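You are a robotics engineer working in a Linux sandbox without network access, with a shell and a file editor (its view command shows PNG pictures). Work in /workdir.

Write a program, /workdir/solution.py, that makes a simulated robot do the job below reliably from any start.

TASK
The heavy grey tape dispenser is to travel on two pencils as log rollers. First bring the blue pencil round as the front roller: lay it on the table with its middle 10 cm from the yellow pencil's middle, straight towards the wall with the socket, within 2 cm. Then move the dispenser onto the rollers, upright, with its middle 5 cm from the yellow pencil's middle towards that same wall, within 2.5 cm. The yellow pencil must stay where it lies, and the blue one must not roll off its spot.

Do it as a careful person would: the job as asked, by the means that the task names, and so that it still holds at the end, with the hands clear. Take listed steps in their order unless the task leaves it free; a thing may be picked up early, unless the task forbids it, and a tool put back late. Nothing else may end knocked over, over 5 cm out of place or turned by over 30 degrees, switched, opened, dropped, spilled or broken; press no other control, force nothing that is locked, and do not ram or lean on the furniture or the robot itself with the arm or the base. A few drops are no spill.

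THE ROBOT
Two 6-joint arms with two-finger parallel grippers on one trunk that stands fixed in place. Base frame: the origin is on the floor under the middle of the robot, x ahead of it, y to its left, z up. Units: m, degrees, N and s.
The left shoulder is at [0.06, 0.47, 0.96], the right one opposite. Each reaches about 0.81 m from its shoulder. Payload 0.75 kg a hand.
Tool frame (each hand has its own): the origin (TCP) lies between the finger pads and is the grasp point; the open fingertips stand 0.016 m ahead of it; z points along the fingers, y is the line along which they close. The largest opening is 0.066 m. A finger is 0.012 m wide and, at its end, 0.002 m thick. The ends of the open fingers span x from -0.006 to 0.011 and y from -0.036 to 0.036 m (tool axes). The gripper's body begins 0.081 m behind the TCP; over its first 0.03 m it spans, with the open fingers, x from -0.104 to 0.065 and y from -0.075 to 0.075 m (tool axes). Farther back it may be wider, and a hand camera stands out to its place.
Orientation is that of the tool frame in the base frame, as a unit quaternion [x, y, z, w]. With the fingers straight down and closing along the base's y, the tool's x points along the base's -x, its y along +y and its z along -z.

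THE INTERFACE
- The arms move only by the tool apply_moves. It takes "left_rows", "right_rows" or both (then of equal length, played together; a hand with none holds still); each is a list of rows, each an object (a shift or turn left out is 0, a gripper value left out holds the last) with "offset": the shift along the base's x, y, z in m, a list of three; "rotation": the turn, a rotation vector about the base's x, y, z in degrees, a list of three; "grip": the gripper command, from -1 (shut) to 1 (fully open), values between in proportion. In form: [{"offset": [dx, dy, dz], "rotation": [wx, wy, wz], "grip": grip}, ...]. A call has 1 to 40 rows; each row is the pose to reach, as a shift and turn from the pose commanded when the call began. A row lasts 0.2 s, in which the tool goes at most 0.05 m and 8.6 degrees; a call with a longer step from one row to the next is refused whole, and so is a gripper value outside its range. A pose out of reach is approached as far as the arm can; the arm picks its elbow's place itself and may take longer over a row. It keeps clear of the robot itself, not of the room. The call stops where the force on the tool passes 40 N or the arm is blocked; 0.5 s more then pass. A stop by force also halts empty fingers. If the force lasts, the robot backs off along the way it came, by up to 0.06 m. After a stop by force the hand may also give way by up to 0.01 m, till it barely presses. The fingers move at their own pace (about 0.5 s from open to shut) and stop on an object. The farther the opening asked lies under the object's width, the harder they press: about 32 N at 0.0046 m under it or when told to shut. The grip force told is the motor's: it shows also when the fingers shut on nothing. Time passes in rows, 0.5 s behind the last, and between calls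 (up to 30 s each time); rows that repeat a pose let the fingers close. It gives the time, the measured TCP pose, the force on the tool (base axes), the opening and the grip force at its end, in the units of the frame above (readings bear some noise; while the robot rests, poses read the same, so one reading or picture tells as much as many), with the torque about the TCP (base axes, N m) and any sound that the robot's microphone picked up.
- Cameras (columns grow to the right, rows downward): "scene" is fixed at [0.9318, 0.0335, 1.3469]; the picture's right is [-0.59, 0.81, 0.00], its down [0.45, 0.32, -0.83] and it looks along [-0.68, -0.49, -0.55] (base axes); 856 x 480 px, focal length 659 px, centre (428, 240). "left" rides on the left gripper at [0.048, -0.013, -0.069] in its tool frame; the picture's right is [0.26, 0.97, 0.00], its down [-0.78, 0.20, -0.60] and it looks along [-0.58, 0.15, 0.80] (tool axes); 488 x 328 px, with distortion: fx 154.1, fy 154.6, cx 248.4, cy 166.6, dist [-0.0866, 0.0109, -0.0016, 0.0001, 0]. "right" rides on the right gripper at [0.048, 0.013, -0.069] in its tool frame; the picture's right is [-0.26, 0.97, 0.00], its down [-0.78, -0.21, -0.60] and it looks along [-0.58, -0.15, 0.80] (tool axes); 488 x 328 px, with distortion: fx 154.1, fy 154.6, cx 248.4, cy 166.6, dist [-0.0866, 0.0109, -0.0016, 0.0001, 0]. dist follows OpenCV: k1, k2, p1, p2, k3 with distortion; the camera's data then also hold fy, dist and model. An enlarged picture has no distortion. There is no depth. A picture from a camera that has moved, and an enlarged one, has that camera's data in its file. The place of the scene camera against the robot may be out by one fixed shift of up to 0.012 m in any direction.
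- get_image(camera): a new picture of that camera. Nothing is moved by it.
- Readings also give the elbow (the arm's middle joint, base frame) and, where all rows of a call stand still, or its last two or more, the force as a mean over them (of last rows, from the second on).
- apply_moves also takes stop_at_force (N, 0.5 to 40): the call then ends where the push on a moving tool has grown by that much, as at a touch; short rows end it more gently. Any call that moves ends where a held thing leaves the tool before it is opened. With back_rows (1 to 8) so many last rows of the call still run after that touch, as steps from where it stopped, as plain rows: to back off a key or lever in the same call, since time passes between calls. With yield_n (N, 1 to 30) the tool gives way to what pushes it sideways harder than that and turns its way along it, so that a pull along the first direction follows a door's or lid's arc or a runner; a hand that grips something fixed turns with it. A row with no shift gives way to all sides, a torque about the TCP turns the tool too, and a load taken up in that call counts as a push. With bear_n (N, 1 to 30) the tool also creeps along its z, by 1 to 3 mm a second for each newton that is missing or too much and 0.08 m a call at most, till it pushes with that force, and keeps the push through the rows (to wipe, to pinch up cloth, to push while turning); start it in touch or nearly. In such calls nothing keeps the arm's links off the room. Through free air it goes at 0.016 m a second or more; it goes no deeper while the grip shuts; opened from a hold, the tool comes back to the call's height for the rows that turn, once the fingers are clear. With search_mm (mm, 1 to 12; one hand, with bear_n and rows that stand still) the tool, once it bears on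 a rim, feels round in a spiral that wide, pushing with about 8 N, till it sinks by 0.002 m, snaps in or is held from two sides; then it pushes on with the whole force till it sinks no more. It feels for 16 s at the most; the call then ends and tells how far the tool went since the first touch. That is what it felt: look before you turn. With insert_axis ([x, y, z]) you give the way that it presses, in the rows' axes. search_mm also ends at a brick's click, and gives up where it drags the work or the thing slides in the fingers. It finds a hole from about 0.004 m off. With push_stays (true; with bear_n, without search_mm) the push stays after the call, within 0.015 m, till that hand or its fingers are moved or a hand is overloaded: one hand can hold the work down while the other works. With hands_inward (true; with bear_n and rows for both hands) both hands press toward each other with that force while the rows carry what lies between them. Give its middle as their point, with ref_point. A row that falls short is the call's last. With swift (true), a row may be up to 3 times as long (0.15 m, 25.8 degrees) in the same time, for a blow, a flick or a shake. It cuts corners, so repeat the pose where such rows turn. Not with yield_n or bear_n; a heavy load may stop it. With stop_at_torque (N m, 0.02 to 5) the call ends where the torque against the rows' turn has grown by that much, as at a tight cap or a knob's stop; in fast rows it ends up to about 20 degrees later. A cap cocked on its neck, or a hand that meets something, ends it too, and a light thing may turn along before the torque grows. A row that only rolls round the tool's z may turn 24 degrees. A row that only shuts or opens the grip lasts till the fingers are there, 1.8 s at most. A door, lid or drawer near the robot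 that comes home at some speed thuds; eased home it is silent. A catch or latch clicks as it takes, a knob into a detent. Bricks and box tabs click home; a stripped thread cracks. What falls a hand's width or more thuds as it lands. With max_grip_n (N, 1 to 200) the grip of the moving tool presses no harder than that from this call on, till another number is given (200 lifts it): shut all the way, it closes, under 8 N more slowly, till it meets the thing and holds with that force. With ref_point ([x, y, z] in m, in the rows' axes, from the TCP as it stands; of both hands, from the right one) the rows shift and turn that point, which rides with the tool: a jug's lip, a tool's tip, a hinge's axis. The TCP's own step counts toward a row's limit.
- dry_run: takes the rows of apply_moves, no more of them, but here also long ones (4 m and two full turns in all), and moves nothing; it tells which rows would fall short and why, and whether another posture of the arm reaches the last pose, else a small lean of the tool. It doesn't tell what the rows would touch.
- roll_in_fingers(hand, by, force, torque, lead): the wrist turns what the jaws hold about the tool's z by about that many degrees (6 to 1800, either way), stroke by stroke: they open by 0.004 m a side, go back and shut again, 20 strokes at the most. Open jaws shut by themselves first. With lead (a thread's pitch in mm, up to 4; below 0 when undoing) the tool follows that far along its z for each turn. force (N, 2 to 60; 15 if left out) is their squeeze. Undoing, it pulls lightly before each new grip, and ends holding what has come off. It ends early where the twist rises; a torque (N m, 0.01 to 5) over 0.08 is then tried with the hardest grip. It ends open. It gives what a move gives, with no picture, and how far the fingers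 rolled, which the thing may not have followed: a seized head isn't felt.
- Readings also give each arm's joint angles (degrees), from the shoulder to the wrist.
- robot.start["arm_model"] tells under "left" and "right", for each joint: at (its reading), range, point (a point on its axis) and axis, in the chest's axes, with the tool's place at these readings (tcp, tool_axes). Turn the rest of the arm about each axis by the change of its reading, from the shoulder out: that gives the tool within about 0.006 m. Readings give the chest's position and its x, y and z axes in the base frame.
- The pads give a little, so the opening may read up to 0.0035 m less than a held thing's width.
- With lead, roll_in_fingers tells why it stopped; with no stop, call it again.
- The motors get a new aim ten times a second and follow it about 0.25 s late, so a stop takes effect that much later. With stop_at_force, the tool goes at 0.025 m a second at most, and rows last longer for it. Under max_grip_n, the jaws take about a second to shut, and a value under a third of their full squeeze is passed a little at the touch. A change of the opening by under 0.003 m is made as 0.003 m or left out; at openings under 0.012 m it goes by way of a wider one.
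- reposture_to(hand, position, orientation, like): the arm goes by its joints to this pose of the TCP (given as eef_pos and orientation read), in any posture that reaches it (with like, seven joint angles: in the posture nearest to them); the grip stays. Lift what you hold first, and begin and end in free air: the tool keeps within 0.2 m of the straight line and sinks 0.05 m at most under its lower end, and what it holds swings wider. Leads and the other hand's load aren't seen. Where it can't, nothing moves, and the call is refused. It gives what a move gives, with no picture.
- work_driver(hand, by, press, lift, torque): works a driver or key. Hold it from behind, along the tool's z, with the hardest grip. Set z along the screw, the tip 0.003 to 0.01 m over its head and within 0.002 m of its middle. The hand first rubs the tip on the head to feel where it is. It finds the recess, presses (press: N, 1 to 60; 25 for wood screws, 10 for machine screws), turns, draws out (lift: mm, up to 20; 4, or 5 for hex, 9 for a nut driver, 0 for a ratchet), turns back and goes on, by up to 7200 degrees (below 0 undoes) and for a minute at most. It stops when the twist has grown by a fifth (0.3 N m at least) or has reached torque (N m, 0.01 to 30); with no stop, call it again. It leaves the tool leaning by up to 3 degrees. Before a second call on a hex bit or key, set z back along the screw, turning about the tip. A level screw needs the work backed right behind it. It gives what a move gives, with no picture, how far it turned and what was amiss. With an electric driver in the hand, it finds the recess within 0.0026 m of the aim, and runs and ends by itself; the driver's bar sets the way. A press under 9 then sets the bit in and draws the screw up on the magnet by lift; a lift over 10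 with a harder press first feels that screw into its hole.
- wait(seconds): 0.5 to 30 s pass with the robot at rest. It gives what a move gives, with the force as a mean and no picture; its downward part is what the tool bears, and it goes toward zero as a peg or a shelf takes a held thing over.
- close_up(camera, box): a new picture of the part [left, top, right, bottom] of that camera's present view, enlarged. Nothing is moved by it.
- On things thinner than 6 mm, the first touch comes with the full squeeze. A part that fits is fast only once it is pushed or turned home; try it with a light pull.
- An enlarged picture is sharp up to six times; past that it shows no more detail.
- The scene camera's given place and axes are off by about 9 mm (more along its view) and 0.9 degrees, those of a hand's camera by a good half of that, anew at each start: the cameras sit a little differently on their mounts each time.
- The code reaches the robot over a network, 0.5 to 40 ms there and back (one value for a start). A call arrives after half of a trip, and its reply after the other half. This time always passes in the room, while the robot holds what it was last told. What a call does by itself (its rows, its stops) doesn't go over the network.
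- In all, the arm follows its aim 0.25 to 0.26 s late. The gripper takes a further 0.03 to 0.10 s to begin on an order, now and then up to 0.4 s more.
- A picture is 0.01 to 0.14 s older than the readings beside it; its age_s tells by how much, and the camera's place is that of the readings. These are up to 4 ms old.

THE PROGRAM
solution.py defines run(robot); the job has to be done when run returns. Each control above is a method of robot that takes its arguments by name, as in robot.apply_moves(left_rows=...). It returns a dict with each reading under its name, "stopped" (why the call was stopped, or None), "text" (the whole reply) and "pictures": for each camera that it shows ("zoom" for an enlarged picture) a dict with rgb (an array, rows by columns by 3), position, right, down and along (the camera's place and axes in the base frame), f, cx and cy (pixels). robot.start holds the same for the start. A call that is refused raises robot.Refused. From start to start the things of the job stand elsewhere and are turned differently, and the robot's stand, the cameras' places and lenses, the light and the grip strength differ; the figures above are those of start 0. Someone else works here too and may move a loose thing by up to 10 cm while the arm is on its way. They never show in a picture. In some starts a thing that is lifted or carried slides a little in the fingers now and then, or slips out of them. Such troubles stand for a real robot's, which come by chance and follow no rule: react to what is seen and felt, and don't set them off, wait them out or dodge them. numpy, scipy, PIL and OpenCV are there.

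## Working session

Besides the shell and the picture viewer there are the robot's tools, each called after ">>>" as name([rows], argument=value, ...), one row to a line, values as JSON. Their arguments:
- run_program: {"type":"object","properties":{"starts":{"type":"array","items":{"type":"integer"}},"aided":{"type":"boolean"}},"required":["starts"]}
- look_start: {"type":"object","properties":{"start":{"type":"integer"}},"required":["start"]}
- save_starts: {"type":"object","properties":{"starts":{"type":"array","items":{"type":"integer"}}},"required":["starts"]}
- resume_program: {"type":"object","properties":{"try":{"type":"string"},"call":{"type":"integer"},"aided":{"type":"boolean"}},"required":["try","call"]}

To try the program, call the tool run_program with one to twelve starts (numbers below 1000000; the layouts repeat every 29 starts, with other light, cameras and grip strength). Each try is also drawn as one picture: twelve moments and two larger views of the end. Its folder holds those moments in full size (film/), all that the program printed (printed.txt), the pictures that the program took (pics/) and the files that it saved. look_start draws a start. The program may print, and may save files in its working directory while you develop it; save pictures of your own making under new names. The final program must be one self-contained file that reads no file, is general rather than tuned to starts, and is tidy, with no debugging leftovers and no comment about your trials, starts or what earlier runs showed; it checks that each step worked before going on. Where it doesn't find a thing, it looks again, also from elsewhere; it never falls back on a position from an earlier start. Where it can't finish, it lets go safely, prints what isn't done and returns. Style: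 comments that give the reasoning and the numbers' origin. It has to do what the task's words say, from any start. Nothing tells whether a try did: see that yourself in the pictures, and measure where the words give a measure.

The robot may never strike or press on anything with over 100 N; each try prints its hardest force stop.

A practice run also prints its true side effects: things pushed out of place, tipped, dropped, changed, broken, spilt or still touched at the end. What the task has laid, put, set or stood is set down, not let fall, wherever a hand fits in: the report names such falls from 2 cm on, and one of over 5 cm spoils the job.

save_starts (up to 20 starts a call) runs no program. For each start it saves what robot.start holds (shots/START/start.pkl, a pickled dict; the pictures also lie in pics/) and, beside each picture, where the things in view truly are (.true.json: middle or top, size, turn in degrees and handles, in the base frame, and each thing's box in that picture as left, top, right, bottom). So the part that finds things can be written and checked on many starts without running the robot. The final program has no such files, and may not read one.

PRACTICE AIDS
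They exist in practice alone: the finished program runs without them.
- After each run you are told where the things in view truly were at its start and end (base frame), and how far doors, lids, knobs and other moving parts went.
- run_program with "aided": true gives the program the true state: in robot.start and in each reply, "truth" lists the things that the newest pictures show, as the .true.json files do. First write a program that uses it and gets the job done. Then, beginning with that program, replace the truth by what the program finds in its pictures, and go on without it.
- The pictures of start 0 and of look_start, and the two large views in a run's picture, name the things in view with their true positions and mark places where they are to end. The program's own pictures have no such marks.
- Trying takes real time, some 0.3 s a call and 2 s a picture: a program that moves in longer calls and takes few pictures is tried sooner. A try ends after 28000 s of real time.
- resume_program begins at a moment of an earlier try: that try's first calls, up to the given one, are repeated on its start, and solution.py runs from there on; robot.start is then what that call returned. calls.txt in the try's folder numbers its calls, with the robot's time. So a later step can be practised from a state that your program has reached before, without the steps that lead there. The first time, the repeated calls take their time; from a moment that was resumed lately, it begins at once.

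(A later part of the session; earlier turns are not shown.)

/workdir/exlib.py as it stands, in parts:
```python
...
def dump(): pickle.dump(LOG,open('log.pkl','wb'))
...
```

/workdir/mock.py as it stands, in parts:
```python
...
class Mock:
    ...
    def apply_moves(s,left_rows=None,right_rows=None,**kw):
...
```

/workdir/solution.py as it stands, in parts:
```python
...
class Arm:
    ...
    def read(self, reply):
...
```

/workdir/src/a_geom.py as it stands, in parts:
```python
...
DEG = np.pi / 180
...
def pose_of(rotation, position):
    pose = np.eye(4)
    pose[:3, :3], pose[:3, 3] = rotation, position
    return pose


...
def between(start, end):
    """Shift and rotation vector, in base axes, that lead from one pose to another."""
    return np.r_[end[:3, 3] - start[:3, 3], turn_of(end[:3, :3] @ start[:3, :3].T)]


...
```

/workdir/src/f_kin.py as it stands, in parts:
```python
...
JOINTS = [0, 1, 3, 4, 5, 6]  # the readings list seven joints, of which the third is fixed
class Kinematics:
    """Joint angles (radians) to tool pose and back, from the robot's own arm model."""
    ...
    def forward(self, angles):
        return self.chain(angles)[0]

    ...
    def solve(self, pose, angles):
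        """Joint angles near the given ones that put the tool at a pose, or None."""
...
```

```bash
cd /workdir && cat src/d_disp.py src/g_belief.py src/i_eyes.py src/z_dev.py build.sh ed.py rep.py
```

```text
# ---------------------------------------------------------------------------- dispenser

# The dispenser is 150 x 58 x 72 mm; its own x runs from the cutter to the roll. Its edges are
# rounded by BEVEL, and CHEEK is the side outline (x, z) of the roundings' centres.
BEVEL = 4 * MM
DISPENSER_SIZE = np.array([150, 58, 72]) * MM
CHEEK = MM * np.array([(-70, 4), (-70, 53), (-63, 53), (-55, 39), (-48, 31), (-38, 28),
                       (-8, 32), (17, 43), (28, 47), (35, 48), (42, 45), (63, 30), (69, 22),
                       (71, 12), (71, 4)])
CHEEK_Y = 24.2 * MM
STRIP = MM * np.array([(-67, 56), (26, 72), (26, 71), (-67, 55)])  # the tape, from cutter to roll
GREY, TAPE, HUB = 1, 2, 3


def dispenser_slabs():
    """The shape as outlines (x, z), each drawn out from one y to another, with its material."""
    def disc(radius):
        angles = np.linspace(0, 2 * np.pi, 16, endpoint=False)
        return np.c_[31 + radius * np.cos(angles), 40 + radius * np.sin(angles)] * MM

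    sides = unit(np.roll(CHEEK, -1, 0) - CHEEK)
    cheek = CHEEK + BEVEL * unit(sides + np.roll(sides, 1, 0)) @ [[0, 1], [-1, 0]]
    trough = MM * np.array([(-75, 0), (-75, 55), (-61, 55), (-59, 18), (74, 18), (74, 0)])
    slabs = []
    for side in (-MM, MM):
        slabs += [(cheek, 19 * side, 28 * side, GREY), (trough, 9.5 * side, 19 * side, GREY),
                  (disc(16), 9.5 * side, 19 * side, HUB)]
    return slabs + [(outline, -9.5 * MM, 9.5 * MM, stuff)
                    for outline, stuff in ((trough, GREY), (disc(32), TAPE), (STRIP, TAPE))]


def dispenser_edges():
    """Points about 4 mm apart inside the rounded edges, and the edges' directions there."""
    lines = [(np.insert(a, 1, y), np.insert(b, 1, y))
             for y in (-CHEEK_Y, CHEEK_Y) for a, b in zip(CHEEK, np.roll(CHEEK, -1, 0))]
    lines += [(np.insert(a, 1, -CHEEK_Y), np.insert(a, 1, CHEEK_Y)) for a in CHEEK[:2]]
    points, directions = [], []
    for a, b in lines:
        count = max(1, round(np.linalg.norm(b - a) / (4 * MM)))
        points += [a + (b - a) * (k + 0.5) / count for k in range(count)]
        directions += [unit(b - a)] * count
    return np.array(points), np.array(directions)


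SLABS = dispenser_slabs()
EDGE_POINTS, EDGE_DIRECTIONS = dispenser_edges()


def draw_dispenser(pose, lens, to_pixels, shape):
    """The material seen at each pixel: the slabs painted from the farthest to the nearest."""
    canvas = np.zeros(shape, np.uint8)
    lens_y = carry(inverse(pose), lens)[1]
    for outline, y0, y1, stuff in sorted(SLABS, key=lambda s: -abs((s[1] + s[2]) / 2 - lens_y)):
        a, b = (np.round(to_pixels(carry(pose, np.insert(outline, 1, y, 1)))).astype(np.int32)
                for y in (y0, y1))
        for face in (a, b, *np.stack([a, b, np.roll(b, 1, 0), np.roll(a, 1, 0)], 1)):
            cv2.fillPoly(canvas, [face], stuff)
    return canvas


def find_dispenser(view, centre, radius, height=0.0):
    """A sighting of the dispenser standing upright around a point, or None."""
    step, level, half = 3 * MM, height + 35 * MM, 50
    grid = table_grid(centre, radius + half * step, step, level)
    red, green, blue = view.colours(grid)
    # The plastic is darker than the wood and 0.3 to 0.6 bluer, less so on its shaded flanks,
    # which the wood lights. What is much darker (the robot, the mat, deep shade) may hide it
    # or lie behind it, and counts neither way.
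    bluer, lit = blue - red, green > -1.25
    grey = lit & (green < 0.1) & (bluer > np.minimum(0.24 + 0.2 * green, 0.2)) & (bluer < 0.75)
    other = lit & ~grey & ((green > -0.6) | (bluer < -0.1))
    grey, other = grey.astype(np.float32), other.astype(np.float32)
    yellowish = other * ((green - red > -0.03) & (green - blue > -0.1))
    evidence = {GREY: grey - other, TAPE: yellowish - grey, 0: other - grey,
                HUB: np.nan_to_num(np.clip(-4 * (green + 0.7), -2, 2))}

    # The likely places are grey patches with bare wood around them.
    lens = view.pose[:3, 3]
    wood = ((np.abs(green) < 0.5) & (np.abs(bluer) < 0.25)).astype(np.float32)
    crowd = cv2.GaussianBlur(grey, (0, 0), 8) * cv2.blur(wood, (81, 81)) ** 2
    crowd *= in_work_space(grid) & (np.linalg.norm(grid[..., :2] - centre[:2], axis=2) < radius)
    guesses = []
    for _ in range(6):
        row, column = np.unravel_index(crowd.argmax(), crowd.shape)
        if crowd[row, column] < 0.02:
            break
        cv2.circle(crowd, (int(column), int(row)), 25, 0, -1)
        spot, slack = grid[row, column], 20
        size = (2 * (half + slack) + 1,) * 2
        cuts = {k: cv2.getRectSubPix(e, size, (float(column), float(row)))
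                for k, e in evidence.items()}

        def to_cells(points):
            rays = points - lens
            flat = lens + rays * (spot[2] - lens[2]) / np.minimum(rays[:, 2:], -MM)
            return (flat - spot)[:, :2] / step + half

        for yaw in np.arange(0, 360, 8) * DEG:
            drawn = draw_dispenser(on_table(*spot[:2], yaw, height), lens, to_cells,
                                   (2 * half + 1,) * 2)
            around = cv2.dilate(drawn, np.ones((7, 7))) > 0
            fit = sum(cv2.matchTemplate(cut, ((drawn == k) & around).astype(np.float32),
                                        cv2.TM_CCORR) for k, cut in cuts.items())
            _, top, _, at = cv2.minMaxLoc(fit)
            guesses.append((top / around.sum(), *(spot[:2] + (np.array(at) - slack) * step), yaw))
    if not guesses or max(guesses)[0] < 0.4:
        return None
    sighting = trace_dispenser(view, on_table(*max(guesses)[1:], height))
    if sighting: sighting.score = max(guesses)[0]  #DEV
    return sighting


def trace_dispenser(view, pose):
    """Snap the model's outline to where grey meets wood, searching ever more narrowly."""
    guess, sighting = pose, None
    slack = np.array([20 * MM, 20 * MM, 15 * MM, 4 * DEG, 4 * DEG, 10 * DEG])
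    for reach in (12 * MM, 6 * MM, 3 * MM, 3 * MM):
        sighting = dispenser_outline(view, pose, reach)
        if sighting is None:
            return None
        in_camera = inverse(view.pose) @ guess
        fit = least_squares(
            lambda x: np.r_[softened(sighting.misfit(in_camera @ small_pose(x * slack))), x],
            np.zeros(6))
        pose = guess @ small_pose(fit.x * slack)
    good = np.abs(sighting.misfit(inverse(view.pose) @ pose)) < 1
    if good.sum() < 20 or good.mean() < 0.7:
        return None
    points = sighting.points[good]
    whole = np.ptp(points[:, 0]) > 0.12 and np.ptp(points[:, 1]) > 0.04 and good.sum() > 35
    return Sighting(pose, points, sighting.normals[good], sighting.sigmas[good], whole)


def softened(misfit, knee=1.5):
    """Misfits whose squares grow only slowly past the knee, so that stray edges pull little."""
    return np.sign(misfit) * knee * np.sqrt(2 * (np.hypot(1, misfit / knee) - 1))


def dispenser_outline(view, pose, reach):
    lens = view.pose[:3, 3]
    outward = unit(np.cross(EDGE_POINTS - carry(inverse(pose), lens), EDGE_DIRECTIONS))
    outward = np.r_[outward, -outward]
    directions = np.tile(EDGE_DIRECTIONS, (2, 1))
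    points = np.tile(EDGE_POINTS, (2, 1)) + BEVEL * outward

    drawn = draw_dispenser(pose, lens, view.pixels, view.logs.shape[:2])

    def stuff_at(offset):
        at = view.pixels(carry(pose, points + offset * outward)).astype(np.float32)
        return cv2.remap(drawn, at[None], None, cv2.INTER_NEAREST)[0]

    # A flank seen from within 20 degrees of straight above mirrors the wood. There the grey
    # ends at the flank's upper edge, not at its foot.
    steep = np.abs(outward[:, 2]) < np.sin(20 * DEG)
    on_flank = (np.abs(points[:, :2]) > DISPENSER_SIZE[:2] / 2 - 1.5 * MM).any(1)
    foot = points[:, 2] < 2 * BEVEL
    keep = np.where(steep & on_flank, ~foot, stuff_at(3 * MM) == 0) & (stuff_at(-3 * MM) == GREY)
    keep &= (stuff_at(3 * MM) == 0) | (np.abs(directions[:, 2]) < 0.6)
    if keep.sum() < 20:
        return None
    points, directions, outward = points[keep], directions[keep], outward[keep]

    step, band = 0.25 * MM, 8  # the colours are compared over 2 mm on either side of an edge
    offsets = np.arange(-reach - band * step, reach + band * step, step)
    lanes = np.array([-1.5, -0.5, 0.5, 1.5])[:, None] * MM
    probes = (points[:, None, None] + offsets[:, None, None] * outward[:, None, None]
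              + lanes * directions[:, None, None])
    red, green, blue = view.colours(carry(pose, probes)).mean(3)

    def bands(values):
        means = np.lib.stride_tricks.sliding_window_view(values, band, axis=1).mean(2)
        return means[:, :-band], means[:, band:]

    (inner, outer), (inner_light, outer_light) = bands(red - blue), bands(green)
    plausible = (inner < -0.12) & (outer > -0.25) & (inner_light > -1.3) & (outer_light > -1.1)
    contrast = np.where(plausible, outer - inner, 0)
    best = contrast.argmax(1)
    found = (contrast.max(1) > 0.12) & (best > 0) & (best < contrast.shape[1] - 1)
    if found.sum() < 20:
        return None
    edges = carry(pose, points + (offsets[best + band] - step / 2)[:, None] * outward)
    # Neighbouring points share the model's errors, so each counts for little, and less still
    # in the shadow at the foot.
    sigmas = np.hypot(np.where(foot[keep], 3 * MM, 1.5 * MM), view.pixel_size(edges))
    normals = view.planes(edges, directions @ pose[:3, :3].T)
    return Sighting(pose, points[found], normals[found], sigmas[found])


def tape_line(view):
    """Height at the middle, and slope, of the strip of tape under a holding hand's camera.

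    The view is posed in the frame that the dispenser should have. The strip is 19 mm wide and
    only 2 or 3 cm from the lens, so its width in the picture is a fine gauge of its distance.
    """
    lens, step = view.pose[:3, 3], 0.2 * MM
    x, y = np.meshgrid(lens[0] + np.linspace(15, 50, 36) * MM, np.arange(-30 * MM, 30 * MM, step),
                       indexing="ij")
    grid = np.stack([x, y, np.polyval(np.polyfit(*STRIP[:2].T, 1), x)], -1)
    red, green, blue = view.colours(grid)
    olive = np.where(green > -1.2, 2 * green - red - blue, 0)  # tape 0.15 to 0.3, wood 0, grey less
    level = np.maximum(0.06, 0.4 * np.percentile(olive, 80, axis=1, keepdims=True))
    tape = np.clip((olive - level) / 0.03, -1, 1).cumsum(1)
    # The two straight lines, from column to column, that have the most tape between them.
    near, slant = np.mgrid[:x.shape[1], -30:31].reshape(2, -1, 1)
    lines = np.clip(np.round(near + slant * np.linspace(0, 1, len(x))), 0, x.shape[1] - 1).astype(int)
    sums = tape[np.arange(len(x)), lines].mean(1)
    right = (sums - np.minimum.accumulate(sums)).argmax()
    widths = (lines[right] - lines[sums[:right + 1].argmin()])[[0, -1]] * step
    if widths.min() < 5 * MM:
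        return None
    ends = lens + (grid[[0, -1], 0] - lens) * (19 * MM / widths)[:, None]
    slope, height = np.polyfit(ends[:, 0], ends[:, 2], 1)
    return np.array([height, np.arctan(slope)])


# ---------------------------------------------------------------------------- belief

class Belief:
    """A Kalman filter over the things' places and the errors of the cameras and arms.

    The hands are out by degrees and the scene camera by centimetres, while the open fingers
    clear the dispenser by 4 mm a side. Seeing the same things from several places sorts that out.
    """

    # Spreads from the robot's data. The joints' offsets are fixed; the flex drifts with posture.
    SCENE = np.repeat([12 * MM, 0.8 * DEG], 3)
    MOUNT = np.repeat([4 * MM, 0.5 * DEG], 3)
    OFFSETS = np.array([0.6, 0.6, 0.8, 2, 2, 2]) * DEG
    FLEX = np.repeat([2.5 * MM, 0.6 * DEG], 3)
    # A place is x, y, yaw, height and two tilts. At first all things lie flat on the table;
    # one that has fallen may lie on a pencil, 7 mm up on one side.
    FLAT = np.array([0.3, 0.3, 1, 0.3 * MM, 0.2 * DEG, 0.2 * DEG])
    ASKEW = np.array([0.3, 0.3, 1, 4 * MM, 3 * DEG, 2 * DEG])

    def __init__(self):
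        spreads = {"scene": self.SCENE, **dict.fromkeys((*THINGS, "home"), self.FLAT)}
        for side in SIDES:
            spreads.update({(side, "mount"): self.MOUNT, (side, "offsets"): self.OFFSETS,
                            (side, "flex"): self.FLEX})
        ends = np.cumsum([len(spread) for spread in spreads.values()])
        self.part = {key: slice(end - len(spreads[key]), end) for key, end in zip(spreads, ends)}
        self.mean = np.zeros(ends[-1])
        self.cov = np.diag(np.concatenate(list(spreads.values())) ** 2)
        self.known = set()

    def __getitem__(self, key):
        return self.mean[self.part[key]]

    def place(self, name):
        return on_table(*self[name][:4]) @ pose_of(turn([*self[name][4:], 0]), 0)

    def loosen(self, key, spread, kept=1.0):
        """Keep a share of what is known of one part, and add fresh doubt."""
        part = self.part[key]
        self.mean[part] *= kept
        self.cov[part] *= kept
        self.cov[:, part] *= kept
        self.cov[part, part] += np.diag(np.square(spread))

    def put(self, name, pose, spread):
        self.loosen(name, spread, kept=0)
        self[name][:4] = *pose[:2, 3], yaw_of(pose), np.clip(pose[2, 3] - TABLE_Z, 0, ROLLER_HEIGHT)

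    def mark_home(self):
        """Remember where the yellow pencil lies, with all that its place depends on."""
        yellow, home = self.part["yellow"], self.part["home"]
        self.mean[home] = self.mean[yellow]
        self.cov[home] = self.cov[yellow]
        self.cov[:, home] = self.cov[:, yellow]
        self.loosen("home", np.full(6, 0.1 * MM))

    def arm_moved(self, side, way):
        kept = np.exp(-way / 0.4)  # half the arm's length makes a quite different posture
        self.loosen((side, "flex"), self.FLEX * np.sqrt(1 - kept ** 2), kept)

    def update(self, misfit):
        """Take in a measurement, given as misfits under this belief, unless it contradicts it."""
        prior, root = self.mean, np.linalg.cholesky(self.cov)

        def costs(step):
            self.mean = prior + root @ step
            return np.r_[step, softened(misfit())]

        fit = least_squares(costs, np.zeros(len(prior)), ftol=1e-3, xtol=1e-3)
        # Chance gives each misfit a share of up to 1; a further 16 is four sigmas.
        agrees = 2 * fit.cost < 16 + 0.5 * (len(fit.fun) - len(prior))
        self.last = (2 * fit.cost, fit.x @ fit.x, len(fit.fun) - len(prior))  #DEV
        self.mean = prior + root @ fit.x if agrees else prior
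        if agrees:
            self.cov = root @ np.linalg.inv(fit.jac.T @ fit.jac) @ root.T
        return agrees

    def take(self, name, sighting, camera_pose, beyond_doubt):
        """Take in a sighting. A thing that is seen beyond doubt, but elsewhere, has been moved."""
        def misfit():
            return sighting.misfit(inverse(camera_pose()) @ self.place(name))

        if name in self.known and self.update(misfit):
            return True
        if not beyond_doubt:
            return False
        before = self.mean.copy(), self.cov.copy()
        note("reset", name, getattr(self, "last", None))  #DEV
        self.put(name, on_table(*sighting.pose[:2, 3], yaw_of(sighting.pose)),
                 self.ASKEW if name in self.known else self.FLAT)
        if self.update(misfit):
            self.known.add(name)
            return True
        self.mean, self.cov = before
        return False


# ---------------------------------------------------------------------------- looking

SIZES = {"dispenser": DISPENSER_SIZE,
         **dict.fromkeys(("yellow", "blue"), 2 * np.array([PENCIL_HALF, PENCIL_RADIUS, PENCIL_RADIUS]))}


class Eyes:
    """Takes pictures and feeds what they show to the belief. It moves nothing."""

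    def __init__(self, robot, belief, arms):
        self.robot, self.belief, self.arms = robot, belief, arms
        self.mounts = {side: inverse(arm.told) @ told_pose(robot.start["pictures"][side])
                       for side, arm in arms.items()}
        self.first = {camera: View(picture, self.camera_pose(camera, picture)())
                      for camera, picture in robot.start["pictures"].items()}
        self.fingertips_seen = dict.fromkeys(SIDES, 0)

    def mount(self, side):
        return self.mounts[side] @ small_pose(self.belief[side, "mount"])

    def camera_pose(self, camera, picture):
        """A function that gives the camera's true pose for this picture, under the belief."""
        told = told_pose(picture)
        if camera == "scene":
            return lambda: nudged(told, self.belief["scene"])
        # The arm creeps a little after a move; the picture's own data tell where it had got to.
        arm = self.arms[camera]
        angles = arm.kinematics.solve(told @ inverse(self.mounts[camera]), arm.angles)
        return lambda: arm.tool(angles) @ self.mount(camera)

    def close_up(self, camera, points):
        """An enlarged picture of the box around some points; None if they are out of view."""
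        view = self.first[camera]
        if camera != "scene":
            view.pose = self.arms[camera].tool() @ self.mount(camera)
        size = np.array(view.logs.shape[1::-1])
        middle, pixels = view.pixels(points.mean(0)), view.pixels(points)
        if (middle < 0).any() or (middle > size).any():
            return None
        box = np.r_[np.maximum(pixels.min(0), 0), np.minimum(pixels.max(0) + 1, size)]
        try:
            return self.robot.close_up(camera=camera, box=box.astype(int).tolist())["pictures"]["zoom"]
        except self.robot.Refused:
            return None

    def spot(self, name, camera, pose, margin):
        """Look for a thing within a margin around a pose; tells whether it was seen."""
        for again in (False, True):
            half = SIZES[name] / 2 + margin
            picture = self.close_up(camera, carry(pose, [
                (x * half[0], y * half[1], z) for x in (-1, 1) for y in (-1, 1) for z in (0, SIZES[name][2])]))
            if picture is None:
                return False
            camera_pose = self.camera_pose(camera, picture)
            view = View(picture, camera_pose())
            if name == "dispenser":
                sighting = (find_dispenser(view, pose[:3, 3], margin + 0.05, pose[2, 3] - TABLE_Z)
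                            or trace_dispenser(view, pose))
            else:
                sighting = find_pencil(view, name, pose[:3, 3], margin + 0.12)
            taken = sighting is not None and self.belief.take(
                name, sighting, camera_pose, sighting.whole or again and name in self.belief.known)
            note_sight(self, name, camera, view, pose, margin, sighting, taken)  #DEV
            if taken or sighting is None:
                return taken
            pose, margin = sighting.pose, 0.04  # a part of it shows somewhere new: look there
        return False

    def see(self, name, camera):
        """Look at a thing where it was, then as far round as somebody may have moved it."""
        place = self.belief.place(name)
        return self.spot(name, camera, place, 0.03) or self.spot(name, camera, place, 0.12)

    def see_fingertips(self, side):
        """Learn how the camera sits on the hand. Two pictures with wood behind the tips will do."""
        if self.fingertips_seen[side] >= 2:
            return
        picture = self.robot.get_image(camera=side)["pictures"][side]
        sighting = find_fingertips(View(picture, self.mount(side)), np.eye(4), self.arms[side].opening)
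        SIGHTS.append(dict(n=watch.n, name="tips", pic=picture, cam=self.mount(side), opening=self.arms[side].opening, got=sighting is not None))  #DEV
        if sighting and self.belief.update(lambda: sighting.misfit(inverse(self.mount(side)))):
            self.fingertips_seen[side] += 1
        note("tips", side, sighting is not None, self.fingertips_seen[side], self.belief[side, "mount"] / np.repeat([MM, DEG], 3), self.belief.last)  #DEV

    def tape_in_hand(self, side, hold):
        picture = self.robot.get_image(camera=side)["pictures"][side]
        SIGHTS.append(dict(n=watch.n, name="tape", pic=picture, cam=hold @ self.mount(side)))  #DEV
        return tape_line(View(picture, hold @ self.mount(side)))


import pickle, sys
np.set_printoptions(precision=3, suppress=True, linewidth=220)
SIGHTS = []
def note(*a):
    a = [np.round(x, 3 if np.abs(x).max() < 1.2 else 1) if isinstance(x, (np.ndarray, float, tuple)) else x for x in a]
    print(*a, file=open('dev.txt', 'a'))
class watch:
    truth = []; n = 0; t = 0
    def __init__(s, robot): s.r = robot; s.start = robot.start; s.Refused = robot.Refused
    def __getattr__(s, k):
        def f(**kw):
            L = getattr(s.r, k)(**kw); watch.n += 1
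            if L.get('truth'): watch.truth = L['truth']
            if k == 'apply_moves':
                d = 'left' if 'left_rows' in kw else 'right'; watch.t = L['time_s']
                note(f"  #{watch.n} t{L['time_s']}", d, len(kw[d + '_rows']), np.array(L[d + '_eef_pos']) * 1e3, 'F', L[d + '_ft_force'], 'T', L[d + '_torque'], 'w', L[d + '_gripper_width'], L[d + '_finger_force'], L['stopped'] or '', 'OUT OF REACH' if 'reach' in L['text'] else '', [l for l in L['text'].split('\n') if 'sound' in l or 'heard' in l] or '')
                watch.hold = L[d + '_finger_force'] > 10 and L[d + '_gripper_width'] > .03
            if k == 'get_image' and getattr(watch, 'hold', 0) and L.get('truth'):
                note('     TRUE', [(t['centre'], t['yaw'], t.get('tilt'), t.get('foot_top_z')) for t in L['truth'] if t['name'] == 'tape dispenser'])
            return L
        return f
def note_sight(eyes, name, camera, view, pose, margin, g, taken):
    b = eyes.belief; p = b.place(name); err = ''
    T = [t for t in watch.truth if t['name'] == ('tape dispenser' if name == 'dispenser' else 'pencil')]
    if T and taken:
        t = min(T, key=lambda t: np.linalg.norm(p[:2, 3] - t['centre'][:2]))
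        err = np.r_[(p[:2, 3] - t['centre'][:2]) / MM, wrapped(yaw_of(p) - t['yaw'] * DEG, np.pi) / DEG].round(1).tolist()
    note(f'see #{watch.n}', name, camera, margin, 'NONE' if g is None else ('whole' if g.whole else 'part') + ('' if taken else ' REJECTED'), b[name] / [MM, MM, DEG, MM, DEG, DEG] if taken else '', getattr(b, 'last', '') if g else '', 'err', err)
    SIGHTS.append(dict(n=watch.n, name=name, camera=camera, pic=view.picture, cam=view.pose, pose=pose, margin=margin, got=None if g is None else g.whole, taken=taken, truth=T, place=p))
def finish(job):
    pickle.dump(SIGHTS, open('sights.pkl', 'wb'))
    print('calls', watch.n, 't', watch.t, 'off', [round(float(job.off(n)) / MM, 1) for n in THINGS])
#!/bin/bash
# dev build -> core.py and solution.py ; "build.sh final" strips the DEV lines
cd /workdir; cat src/[a-z]_*.py > core.py
if [ "$1" = final ]; then cat src/[a-y]_*.py | grep -v '#DEV' | python3 -c "
import sys,re;s=sys.stdin.read();s=re.sub(r'\n{4,}','\n\n\n',s);sys.stdout.write(s.rstrip()+'\n')" > solution.py; else cp core.py solution.py; fi
python3 -c "import ast;ast.parse(open('solution.py').read())" && wc -l solution.py
def sub(f,a,b,n=1):
    f='/workdir/src/'+f;s=open(f).read(); assert a in s,(f,a); open(f,'w').write(s.replace(a,b,n))
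def cut(f,a,b,new):
    f='/workdir/src/'+f;s=open(f).read();i=s.index(a);j=s.index(b,i) if b else len(s);open(f,'w').write(s[:i]+new+s[j:])
"""rep.py RUNPREFIX : one line a try from dev.txt"""
import sys,glob,re,numpy as np
for d in sorted(sum((glob.glob(f'/workdir/runs/{p}*') for p in sys.argv[1:]),[])):
    o=[];sl=[];F=0;none=0
    for l in open(d+'/dev.txt'):
        w=l.split()
        if w[0]=='plan':o.append(f'{w[1][0]}{w[2][0].upper()}{float(w[3]):.0f}')
        if w[0]=='SETBACK':o.append('!'+re.sub(r'.*hand\): ','',l[8:-1])[4:32]+f'#{n}!')
        if w[0]=='touch':o.append(f't{float(w[1]):.0f}')
        if w[0]=='STATE':o.append('('+','.join('%.0f'%float(x) for x in l[7:-2].split())+')')
        if w[0]=='slid':sl.append(np.array(l[6:-2].split(),float))
        if w[0]=='see' and('NONE' in l or 'REJ' in l):none+=1
        if w[0][0]=='#':n=w[0][1:];F=max(F,np.linalg.norm(eval(re.search(r'F (\[.*?\])',l)[1])))
    print(d.split('/')[-1],' '.join(o),'| slid',np.abs(sl).max(0).round().tolist() if sl else '','F',int(F),'miss',none)
```

```bash
cd /workdir && ls runs; python3 rep.py 011; grep -n "SETBACK" -B12 runs/011_start0/dev.txt | cut -c1-330 | head -60
```

```text
003_start1
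004_start0
004_start14
004_start24
004_start3
004_start58
004_start9
005_start10
006_start2
007_start2
008_start0
008_start1
008_start2
008_start27
009_start0
009_start1
009_start2
009_start27
010_start0
010_start116
010_start145
010_start29
010_start58
010_start87
011_start0
011_start2
011_start27
011_start0 (0,206,240) bR0 t2 t3 (0,2,239) dR24 !force on the tool passed its#93! t2 (0,1,235) dR20 !force on the tool passed its#140! t-1 (0,1,228) dR20 !force on the tool passed its#188! t1 (1,1,220) dR16 !force on the tool passed its#234! t2 (0,1,215) dR12 !force on the tool passed its#278! t3 (0,1,211) dR12 !force on the tool passed its#327! t0 (0,1,204) dR8 !force on the tool passed its#372! t2 (1,1,199) dR4 !force on the tool passed its#415! t-2 (0,1,194) dR4 !force on the tool passed its#461! t1 (0,1,195) dR4 !force on the tool passed its#507! t1 (1,1,188) dR0 !force on the tool passed its#550! t1 | slid [1.0, 3.0] F 34 miss 77
011_start2 (0,136,136) bR4 t2 t2 (0,2,136) dL0 t-1 (0,3,3) | slid [1.0, 3.0] F 32 miss 2
011_start27 (0,96,252) bR0 t6 t6 (0,7,252) dL20 !dispenser has been moved#68! (0,7,299) dL24 t-3 (2,6,52) dR0 !force on the tool passed its#188! t9 (2,6,46) dR0 !force on the tool passed its#230! t9 (3,6,40) dR0 !force on the tool passed its#273! t5 (4,6,37) dR0 !force on the tool passed its#316! t5 (5,9,32) dR0 !force on the tool passed its#362! t6 (8,13,23) dR0 t1 (10,17,1) dR20 t6 (10,20,119) bR0 t1 t0 (10,0,118) dL24 t-0 | slid [6.0, 5.0] F 31 miss 15
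140-go right [ 0.684 -0.42   0.788] left [-2.1  0.  -3.1]
141-  #87 t87.7 right 4 [ 685.9 -419.5  788.7] F [-29.3, -5.6, 3.6] T [0.14, -0.54, 0.2] w 0.058 31.6   
142-     TRUE [([0.69, -0.42, 0.796], -45.0, 0, [0.76, 0.832])]
143-  #89 t89.5 right 6 [ 678.  -419.3  790.2] F [11.2, 1.9, -14.9] T [0.05, -0.54, 0.16] w 0.058 32.4   
144-go right [ 0.684 -0.42   0.818] left [ 5.8  0.3 25.5]
145-     TRUE [([0.682, -0.42, 0.797], -45.0, 2, [0.76, 0.834])]
146-slid [-0.5 -1.3]
147-  #91 t91.2 right 6 [ 681.3 -418.4  804.2] F [8.6, 1.9, -17.5] T [0.03, -0.4, 0.13] w 0.058 31.9   
148-go right [ 0.684 -0.42   0.818] left [ 2.7 -0.6 11.4]
149-     TRUE [([0.685, -0.419, 0.811], -45.0, 2, [0.774, 0.849])]
150-slid [-0.221 -1.014]
151-  #93 t92.2 right 4 [ 678.2 -420.1  797. ] F [-29.6, -6.2, -3.9] T [0.05, -0.42, 0.13] w 0.058 32.5 stopped in row 2 (right hand): the force on the tool passed its limit at 40 N (the readings are from after the stop); the commanded pose is now the measured one  
152:SETBACK the right arm stopped: stopped in row 2 (right hand): the force on the tool passed its limit at 40 N (the readings are from after the stop); the commanded pose is now the measured one
--
217-go right [ 0.676 -0.421  0.789] left [0.947 0.44  1.179]
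218-  #134 t135.5 right 4 [ 675.4 -420.   784. ] F [-13.4, -1.4, 4.0] T [-0.2, 0.06, -0.04] w 0.058 31.9   
219-     TRUE [([0.68, -0.422, 0.796], -45.0, 0, [0.76, 0.832])]
220-  #136 t137.5 right 7 [ 669.7 -418.8  791.6] F [7.8, 0.7, -14.2] T [0.05, -0.4, 0.08] w 0.058 32.1   
221-go right [ 0.676 -0.421  0.817] left [ 6.2 -0.7 22.5]
222-     TRUE [([0.675, -0.421, 0.803], -46.0, 2, [0.764, 0.842])]
223-slid [0.834 1.059]
224-  #138 t139.1 right 5 [ 675.8 -420.   804.9] F [5.6, 0.7, -17.6] T [0.28, -0.36, 0.08] w 0.058 32.0   
225-go right [ 0.676 -0.421  0.817] left [0.4 0.7 9.1]
226-     TRUE [([0.681, -0.422, 0.817], -45.0, 2, [0.779, 0.854])]
227-slid [ 0.114 -0.036]
228-  #140 t140.1 right 4 [ 670.8 -422.7  796.3] F [-28.0, -5.2, -4.8] T [0.03, -0.38, 0.11] w 0.058 32.0 stopped in row 2 (right hand): the force on the tool passed its limit at 40 N (the readings are from after the stop); the commanded pose is now the measured one  
229:SETBACK the right arm stopped: stopped in row 2 (right hand): the force on the tool passed its limit at 40 N (the readings are from after the stop); the commanded pose is now the measured one
--
296-go right [ 0.669 -0.424  0.789] left [ 0.502 -1.192  0.595]
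297-  #182 t183.9 right 4 [ 669.  -421.8  784.8] F [-30.0, -4.4, 4.9] T [-0.09, -0.57, 0.1] w 0.058 31.7   
298-     TRUE [([0.674, -0.424, 0.796], -45.0, 0, [0.76, 0.832])]
299-  #184 t185.7 right 6 [ 662.5 -422.7  787.7] F [24.6, 5.3, -15.8] T [-0.11, 0.26, -0.06] w 0.058 31.7   
300-go right [ 0.669 -0.424  0.817] left [ 6.6 -0.1 26.2]
301-     TRUE [([0.668, -0.425, 0.798], -45.0, 2, [0.761, 0.836])]
302-slid [0.528 0.221]
303-  #186 t187.5 right 6 [ 665.5 -424.3  793. ] F [24.0, 4.3, -23.8] T [0.23, -0.09, -0.04] w 0.058 32.3   
304-go right [ 0.669 -0.424  0.817] left [ 3.8  1.6 20.8]
305-     TRUE [([0.671, -0.426, 0.804], -44.0, 2, [0.767, 0.841])]
306-slid [-0.5 -1.3]
307-  #188 t188.4 right 5 [ 662.8 -425.6  789.4] F [-16.6, -2.5, -3.7] T [0.01, -0.26, 0.09] w 0.058 31.7 stopped in row 2 (right hand): the force on the tool passed its limit at 40 N (the readings are from after the stop); the commanded pose is now the measured one  
308:SETBACK the right arm stopped: stopped in row 2 (right hand): the force on the tool passed its limit at 40 N (the readings are from after the stop); the commanded pose is now the measured one
--
371-go right [ 0.663 -0.429  0.789] left [ 0.019  0.969 -1.113]
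372-  #228 t229.6 right 4 [ 663.6 -428.4  786.1] F [-2.5, 1.0, 6.6] T [0.32, 0.47, -0.05] w 0.058 31.4   
373-     TRUE [([0.667, -0.429, 0.796], -45.0, 0, [0.76, 0.832])]
374-  #230 t231.4 right 6 [ 657.8 -427.1  791.3] F [11.5, 1.0, -13.8] T [-0.02, -0.27, 0.07] w 0.058 31.6   
375-go right [ 0.663 -0.429  0.817] left [ 5.4 -0.2 22.1]
376-     TRUE [([0.661, -0.428, 0.801], -45.0, 2, [0.762, 0.839])]
377-slid [0.617 0.295]
378-  #232 t233.0 right 5 [ 659.9 -428.8  796.7] F [14.2, 2.0, -19.9] T [0.21, -0.25, 0.06] w 0.058 32.0   
379-go right [ 0.663 -0.429  0.817] left [ 3.4  1.6 16.6]
380-     TRUE [([0.663, -0.429, 0.806], -44.0, 2, [0.769, 0.844])]
381-slid [-0.2 -1.7]
382-  #234 t234.0 right 5 [ 657.5 -429.8  792.7] F [-16.5, -3.7, -3.3] T [0.2, -0.31, 0.06] w 0.058 32.2 stopped in row 2 (right hand): the force on the tool passed its limit at 40 N (the readings are from after the stop); the commanded pose is now the measured one  
383:SETBACK the right arm stopped: stopped in row 2 (right hand): the force on the tool passed its limit at 40 N (the readings are from after the stop); the commanded pose is now the measured one
--
442-go right [ 0.653 -0.429  0.807] left [ 0.298 -0.808 -0.019]
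443-  #272 t271.7 right 4 [ 656.9 -429.3  794.9] F [-3.0, 0.6, 3.5] T [0.11, 0.15, -0.06] w 0.066 0.1   
444-go right [ 0.654 -0.431  0.798] left [-2.5  0.5 -0.1]
445-  #273 t273.1 right 4 [ 654.5 -429.3  786.8] F [2.1, 0.8, 4.4] T [-0.16, 0.41, 0.01] w 0.066 0.0   
```

```bash
cd /workdir && ls runs/011_start0; head -c 1500 runs/011_start0/calls.txt; cat mock.py | head -120
```

```text
calls.txt
dev.txt
film
film.png
pics
printed.txt
sights.pkl
solution.py
1 5.0 s apply_moves
2 6.6 s apply_moves
3 6.6 s get_image
4 6.8 s close_up
5 8.6 s close_up
6 9.3 s close_up
7 9.3 s close_up
8 13.0 s apply_moves
9 13.0 s get_image
10 13.1 s close_up
11 13.2 s close_up
12 13.3 s close_up
13 16.5 s apply_moves
14 16.6 s get_image
15 16.6 s close_up
16 16.7 s close_up
17 19.9 s apply_moves
18 20.0 s get_image
19 20.0 s close_up
20 20.1 s close_up
21 20.2 s close_up
22 21.9 s apply_moves
23 21.9 s get_image
24 21.9 s close_up
25 22.0 s close_up
26 22.1 s close_up
27 24.9 s apply_moves
28 25.0 s get_image
29 25.0 s close_up
30 26.7 s apply_moves
31 26.7 s get_image
32 26.8 s close_up
33 28.4 s apply_moves
34 29.3 s apply_moves
35 30.3 s apply_moves
36 31.2 s apply_moves
37 32.2 s apply_moves
38 32.9 s apply_moves
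39 34.5 s apply_moves
40 35.8 s apply_moves
41 36.8 s apply_moves
42 38.3 s apply_moves
43 39.9 s apply_moves
44 41.5 s apply_moves
45 43.0 s apply_moves
46 44.6 s apply_moves
47 46.1 s apply_moves
48 47.1 s apply_moves
49 48.0 s apply_moves
50 49.0 s apply_moves
51 49.9 s apply_moves
52 50.9 s apply_moves
53 51.8 s apply_moves
54 52.8 s apply_moves
55 53.7 s apply_moves
56 54.7 s apply_moves
57 55.6 s apply_moves
58 56.6 s apply_moves
59 58.1 s apply_moves
60 59.5 s apply_moves
61 61.0 s apply_moves
62 62.6 s apply_moves
63 63.9 s apply_moves
64 65.1 s apply_moves
65 65.1 s close_up
66 65.2 s close_up
67 65.3 s close_up
68 65.4 s close_up
69 65.8 s close_up
70 71.6 s apply_moves
71 71.6 s close_up
72 71.7 s close_up
73 71.8 s close_up"""crude local stand-in for the robot: python3 mock.py START [event ...]
events: move:NAME:dx:dy[:dist]  slip:NAME:way[:pencil_push]  """
import sys,os,pickle,json,runpy,numpy as np,cv2,exlib
import core as C
from core import *
class Refused(Exception):pass
class Mock:
    Refused=Refused
    def __init__(s,start,events=()):
        s.start=pickle.load(open(f'/workdir/shots/{start}/start.pkl','rb'));rng=np.random.default_rng(start)
        class r: pass
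        r.start={'truth':json.load(open(f'/workdir/shots/{start}/pics/000_scene.true.json'))['things']}
        T=exlib.things(r);T['dispenser']=T.pop('disp')
        s.T={k:on_table(*t['centre'][:2],t['yaw']*DEG) for k,t in T.items()};s.T0=dict(s.T)
        s.K={k:Kinematics(s.start,k) for k in SIDES};s.q={k:s.K[k].at.copy() for k in SIDES};s.c=dict(s.q)
        s.off={k:rng.normal(size=6)*np.array([.4,.4,.5,1.5,1.5,1.5])*DEG for k in SIDES}
        s.mount={k:inverse(s.K[k].forward(s.q[k]))@told_pose(s.start['pictures'][k]) for k in SIDES}
        s.w=dict.fromkeys(SIDES,.066);s.held={};s.t=0;s.ev=[e.split(':') for e in events];s.way=0;s.base=dict(s.start['pictures'])
        s.start['pictures']={c:s.get_image(c)['pictures'][c] for c in s.base}
    def tool(s,k): return s.K[k].forward(s.q[k]+s.off[k])
    def floor(s,n,P):
        if n!='dispenser':return TABLE_Z
        on=[(np.abs(carry(inverse(P)@s.T[p],np.outer(np.linspace(-1,1,60),[.086,0,0]))[:,:2])<[.075,.029]).all(1).any() for p in('yellow','blue')]
        return TABLE_Z+.0037*sum(on)
    def apply_moves(s,left_rows=None,right_rows=None,**kw):
        k,rows=('left',left_rows) if left_rows else('right',right_rows);K=s.K[k];c0=K.forward(s.c[k]);last=c0;stopped=None
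        if not 1<=len(rows)<=40:raise Refused('rows')
        P=[nudged(c0,np.r_[r.get('offset',[0,0,0]),np.array(r.get('rotation',[0,0,0]))*DEG]) for r in rows]
        for a,b in zip([c0]+P,P):
            g=between(a,b)
            if np.linalg.norm(g[:3])>.05 or np.linalg.norm(g[3:])>8.6*DEG:raise Refused(f'step {g}')
        for r,p in zip(rows,P):
            before=s.tool(k);c=K.solve(p,s.c[k])
            if c is None or (c<K.limits[:,0]).any() or (c>K.limits[:,1]).any(): print('MOCK out of reach');continue
            s.c[k]=c;L=np.array([.2,1.1,.4,.5,.2,.15])*DEG*.9;s.q[k]=np.clip(s.q[k],c-L,c+L);t=s.tool(k)
            deep=TABLE_Z-carry(t,[.0025,0,.016])[2]
            if k in s.held:n,h=s.held[k];deep=max(deep,s.floor(n,t@h)-(t@h)[2,3])
            if deep>0:s.q[k]=K.solve(shifted(t,UP*deep),s.q[k]+s.off[k])-s.off[k];t=s.tool(k)
            if k in s.held:s.T[n]=t@h;s.way+=np.linalg.norm(t[:3,3]-before[:3,3])
            for e in list(s.ev):
                if e[0]=='move' and np.linalg.norm(t[:3,3]-s.T[e[1]][:3,3])<float((e+[.22])[4]):
                    s.T[e[1]]=nudged(s.T[e[1]],np.array([float(e[2]),float(e[3]),0,0,0,.06]));s.ev.remove(e);print('MOCK',e)
                if e[0]=='slip' and k in s.held and n==e[1] and s.way>float(e[2]):
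                    s.drop(k);s.w[k]=.0186*(n=='dispenser');s.ev.remove(e);stopped='the held thing left the tool';print('MOCK',e)
                    for p in('yellow','blue'):s.T[p]=s.T[p]@pose_of(np.eye(3),[float((e+[0])[3]),0,0])
            if stopped:s.c[k]=s.q[k];break
            if 'grip' in r:
                s.w[k]=(r['grip']+1)*.033
                for n,(wd,tol) in dict(yellow=(.006,.012),blue=(.006,.012),dispenser=(.058,.005)).items():
                    l=carry(inverse(s.T[n]),carry(t,[0,0,.016]))
                    if s.w[k]<wd and abs(l[0])<.05 and abs(l[1])<tol and l[2]<(.035 if wd>.01 else .004):
                        s.w[k]=wd;s.held[k]=n,inverse(t)@s.T[n]@pose_of(np.eye(3),[0,l[1],0]);s.way=0
                    elif s.w[k]>wd and s.held.get(k,[0])[0]==n:s.drop(k)
        s.t+=.2*len(rows)+.5;o=dict(stopped=stopped,text='',time_s=round(s.t,1))
        for k in SIDES:
            p=s.K[k].forward(s.q[k]);o.update({k+'_eef_pos':p[:3,3].round(4).tolist(),k+'_orientation':Rotation.from_matrix(p[:3,:3]).as_quat().round(3).tolist(),k+'_joint angles':np.insert(s.q[k]/DEG,2,0).round(1).tolist(),k+'_gripper_width':s.w[k],k+'_finger_force':32*(k in s.held),k+'_ft_force':[0,0,4+1200*max(deep,0)],k+'_torque':[0,0,0]})
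        return o
    def drop(s,k):
        n,_=s.held.pop(k);P=s.T[n];f=s.floor(n,P)
        if P[2,3]-f>.003:print('MOCK fall',n,round(P[2,3]-f,3))
        s.T[n]=on_table(*P[:2,3],yaw_of(P),f-TABLE_Z)
    def shot(s,cam,box=None):
        p=dict(s.base[cam]);h,w=p['rgb'].shape[:2];told=true=told_pose(p)
        if cam!='scene':told=s.K[cam].forward(s.q[cam])@s.mount[cam];true=s.tool(cam)@s.mount[cam]
        else:true=nudged(told,np.array([.008,-.01,.005,.01,-.008,.005]))
        p.update(position=told[:3,3],right=told[:3,0],down=told[:3,1],along=told[:3,2])
        if box:
            b=np.array([[box[0],box[1]],[box[2],box[3]]],float)
            b=cv2.undistortPoints(b[None],np.array([[p['f'],0,p['cx']],[0,p['f'],p['cy']],[0,0,1]]),p.pop('dist',None)).reshape(2,2);p.pop('fy',0)
            f=min(np.array([w,h])/(b[1]-b[0]));p.update(f=f,cx=w/2-f*b[:,0].mean(),cy=h/2-f*b[:,1].mean())
        im=np.zeros((h,w,3),np.uint8)+np.uint8([215,180,140]);p['rgb']=im;v=View(p,true)
        for n,col in(('yellow',(215,180,40)),('blue',(40,70,150))):
            if np.linalg.norm(s.T[n][:2,3]-true[:2,3])>2.2*(true[2,3]-TABLE_Z)+.1:continue
            ax=s.T[n][:3,0];m=carry(s.T[n],[0,0,.0037]);sd=unit(np.cross(true[:3,3]-m,ax))*.0037
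            for a,b,c in[(-.086,-.076,(215,130,120)),(-.076,-.0623,(170,170,175)),(.0726,.084,(225,160,100))]+[(a,a+.01349,col) for a in np.arange(10)*.01349-.0623]:
                Q=np.array([m+a*ax+sd,m+b*ax+sd,m+b*ax-sd,m+a*ax-sd])
                if carry(inverse(true),Q)[:,2].min()>.02:cv2.fillPoly(im,[np.int32((v.pixels(Q)-.5)*16)],c,8,4)
        if carry(inverse(true),s.T['dispenser'][:3,3])[2]>.04 and np.linalg.norm(s.T['dispenser'][:2,3]-true[:2,3])<2.2*(true[2,3]-TABLE_Z):
            d=draw_dispenser(s.T['dispenser'],true[:3,3],v.pixels,(h,w))
            for i,c in((1,(115,113,116)),(2,(150,140,85)),(3,(20,20,20))):im[d==i]=c
        return p
    def get_image(s,camera):return dict(pictures={camera:s.shot(camera)})
    def close_up(s,camera,box):return dict(pictures={'zoom':s.shot(camera,box)})
if __name__=='__main__':
    m=Mock(int(sys.argv[1]),sys.argv[2:]);os.makedirs('/tmp/mock',exist_ok=True);os.chdir('/tmp/mock');open('dev.txt','w')
    runpy.run_path('/workdir/solution.py')['run'](m)
    w=m.T0['dispenser'][:2,0];print('MOCK end',sys.argv[1:],[round(1e3*float(np.linalg.norm(m.T[n][:2,3]-m.T0['yellow'][:2,3]-a*w)),1) for n,a in(('yellow',0),('blue',.1),('dispenser',.05))])
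```

```bash
cd /workdir && cat t_tau.py; sed -n 85,95p runs/011_start0/calls.txt; python3 - <<'E'
import pickle
s=pickle.load(open('shots/0/start.pkl','rb'))
M={k:s[k] for k in('arm_model','chest axes','chest position')}
src=''.join(open('src/'+f).read() for f in('a_geom.py','f_kin.py'))
src+=f'''
M={M!r}
import pickle
def run(robot):
    side='right';K=Kinematics(M,side);log=[]
    def rd(L):
        P=pose_of(Rotation.from_quat(L[side+'_orientation']).as_matrix(),L[side+'_eef_pos'])
        return K.solve(P,np.array(L[side+'_joint angles'])[JOINTS]*DEG)
    L=robot.wait(seconds=.5);c=rd(L);c0=c.copy()
    def mv(d2,d3,n=1):
        nonlocal c
        d=np.array([0,d2,d3,-d2-d3,0,0])*DEG
        rows=[between(K.forward(c),K.forward(c+d*(i+1)/n)) for i in range(n)]
        L=robot.apply_moves(right_rows=[dict(offset=r[:3].tolist(),rotation=(r[3:]/DEG).tolist()) for r in rows])
        c=c+d
        if L['stopped']:c=rd(L)
        L.pop('pictures',0);log.append((c.copy(),rd(L),L))
    for i in range(14):mv(-.5,0)
    for i in range(2):mv(0,0,5)
    for i in range(8):mv(0,-.3)
    for i in range(14):mv(0,.3)
    for i in range(14):mv(-.5,0)
    for i in range(12):mv(.5,0)
    for i in range(14):mv(0,.3)
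    for i in range(14):mv(-.5,0)
    pickle.dump(log,open('log.pkl','wb'))
'''
open('solution.py','w').write(src)
print(M['arm_model']['right'])
E
```

```text
from core import *;import re,pickle,sys,glob
# friction torques from logged force/torque; orientation approximated from the plan (lean)
for run in sys.argv[1:]:
    s=int(run.split('start')[1])%29;d=pickle.load(open(f'shots/{s}/start.pkl','rb'));K={k:Kinematics(d,k) for k in SIDES};R=None;out={k:[] for k in SIDES}
    for l in open(f'runs/{run}/dev.txt'):
        w=l.split()
        if w[0]=='plan':
            wall=-45*DEG*(s==0);R=turn(UP*(wall+(w[1]!='dispenser')*np.pi/2))@turn([0,-float(w[3])*DEG,0])@FINGERS_DOWN;load=w[1]=='dispenser'
        m=re.match(r'  #\d+ t\S+ (\w+) \d+ \[(.*?)\] F \[(.*?)\] T \[(.*?)\] w (\S+) (\S+)',l)
        if m and R is not None and float(m[6])>20:
            p=np.array(m[2].split(),float)*MM;F=np.array((m[3]+','+m[4]).split(','),float);k=K[m[1]];q=k.solve(pose_of(R,p),k.at)
            if q is not None and p[2]>.802: out[m[1]].append(np.r_[(lambda t,P,A:np.c_[np.cross(A,P[4]-P),A])(*k.chain(q))@(F+[0,0,6*load,0,0,0]),q[2]/DEG,np.linalg.norm(F[:3]),load])
    for k in SIDES:
        for ld in(0,1):
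            a=np.array([o for o in out[k] if o[8]==ld])
            if len(a)>3: print(run,k,ld,'min',a[:,:6].min(0).round(2),'max',a[:,:6].max(0).round(2),'top',a[a[:,7].argmax(),6:8].round(1))
85 85.0 s apply_moves
86 86.1 s apply_moves
87 87.7 s apply_moves
88 87.7 s get_image
89 89.5 s apply_moves
90 89.5 s get_image
91 91.2 s apply_moves
92 91.3 s get_image
93 92.2 s apply_moves
94 93.1 s apply_moves
95 94.1 s apply_moves
{'at': [7.66, -18.77, 0.0, 125.8, 0.05, 73.28, 7.59], 'range': [[-175.0, 175.0], [-104.0, 70.0], [0.0, 0.0], [2.0, 178.0], [-175.0, 175.0], [-105.0, 126.0], [-175.0, 175.0]], 'point': [[0.06, -0.47, -0.0481], [0.06, -0.47, 0.0], [0.06, -0.47, 0.0], [0.0202, -0.4754, 0.3032], [0.2097, -0.4499, 0.2446], [0.3045, -0.4371, 0.2153], [0.3039, -0.4371, 0.1106]], 'axis': [[0.0, 0.0, 1.0], [-0.1334, 0.9911, 0.0], [0.0, 0.0, 0.0], [-0.1334, 0.9911, 0.0], [0.9476, 0.1275, -0.2929], [-0.1331, 0.9911, 0.0008], [-0.0054, 0.0001, -1.0]], 'slides': [False, False, False, False, False, False, False], 'tcp': [0.3035, -0.4371, 0.0156], 'tool_axes': [[-1.0, -0.0003, 0.0046], [-0.0003, 1.0, 0.0001], [-0.0046, 0.0001, -1.0]]}
```

>>> resume_program(try="011_start0", call=87, aided=true)

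```text
start 0: the program ran to its end; ended at 162 s after 93 calls; force stops 2, the hardest at 40 N; side effects: tape dispenser is still touched; picture: runs/012_start0/film.png
truly, at the start (base frame, m): pencil middle [0.42, -0.776, 0.764], turned -135.0 degrees; table front strip top [0.392, -0.704, 0.76], turned -135.0 degrees; tape dispenser middle [0.689, -0.421, 0.796], turned -45.0 degrees; pencil middle [0.507, -0.575, 0.764], turned -135.0 degrees
truly, at the end (base frame, m): pencil middle [0.578, -0.646, 0.764], turned -136.0 degrees; table front strip top [0.392, -0.704, 0.76], turned -135.0 degrees; tape dispenser middle [0.667, -0.412, 0.797], turned -48.0 degrees; pencil middle [0.507, -0.575, 0.764], turned -135.0 degrees; blue card middle [0.792, -0.601, 0.76], its own corners [[0.776, -0.533, 0.76], [0.722, -0.595, 0.76], [0.808, -0.669, 0.76], [0.862, -0.607, 0.76]], 100% lying open; gift box lid middle [0.894, -0.499, 0.788], turned -139.0 degrees; gift box middle [0.894, -0.499, 0.776], turned -139.0 degrees; pen cap middle [0.694, -0.7, 0.771], turned -150.0 degrees; pen cap middle [0.712, -0.707, 0.771], turned 27.0 degrees; pen cap middle [0.696, -0.732, 0.771], turned -140.0 degrees; pen cap middle [0.684, -0.739, 0.771], turned 29.0 degrees; pen cap middle [0.669, -0.739, 0.771], turned -148.0 degrees; tumbler middle [0.997, -0.403, 0.806], turned -135.0 degrees; rubber stamp middle [0.93, -0.633, 0.772], turned -141.0 degrees; harbour brush pen middle [0.72, -0.749, 0.77], turned -150.0 degrees; rubber stamp middle [0.983, -0.58, 0.772], turned -136.0 degrees
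```

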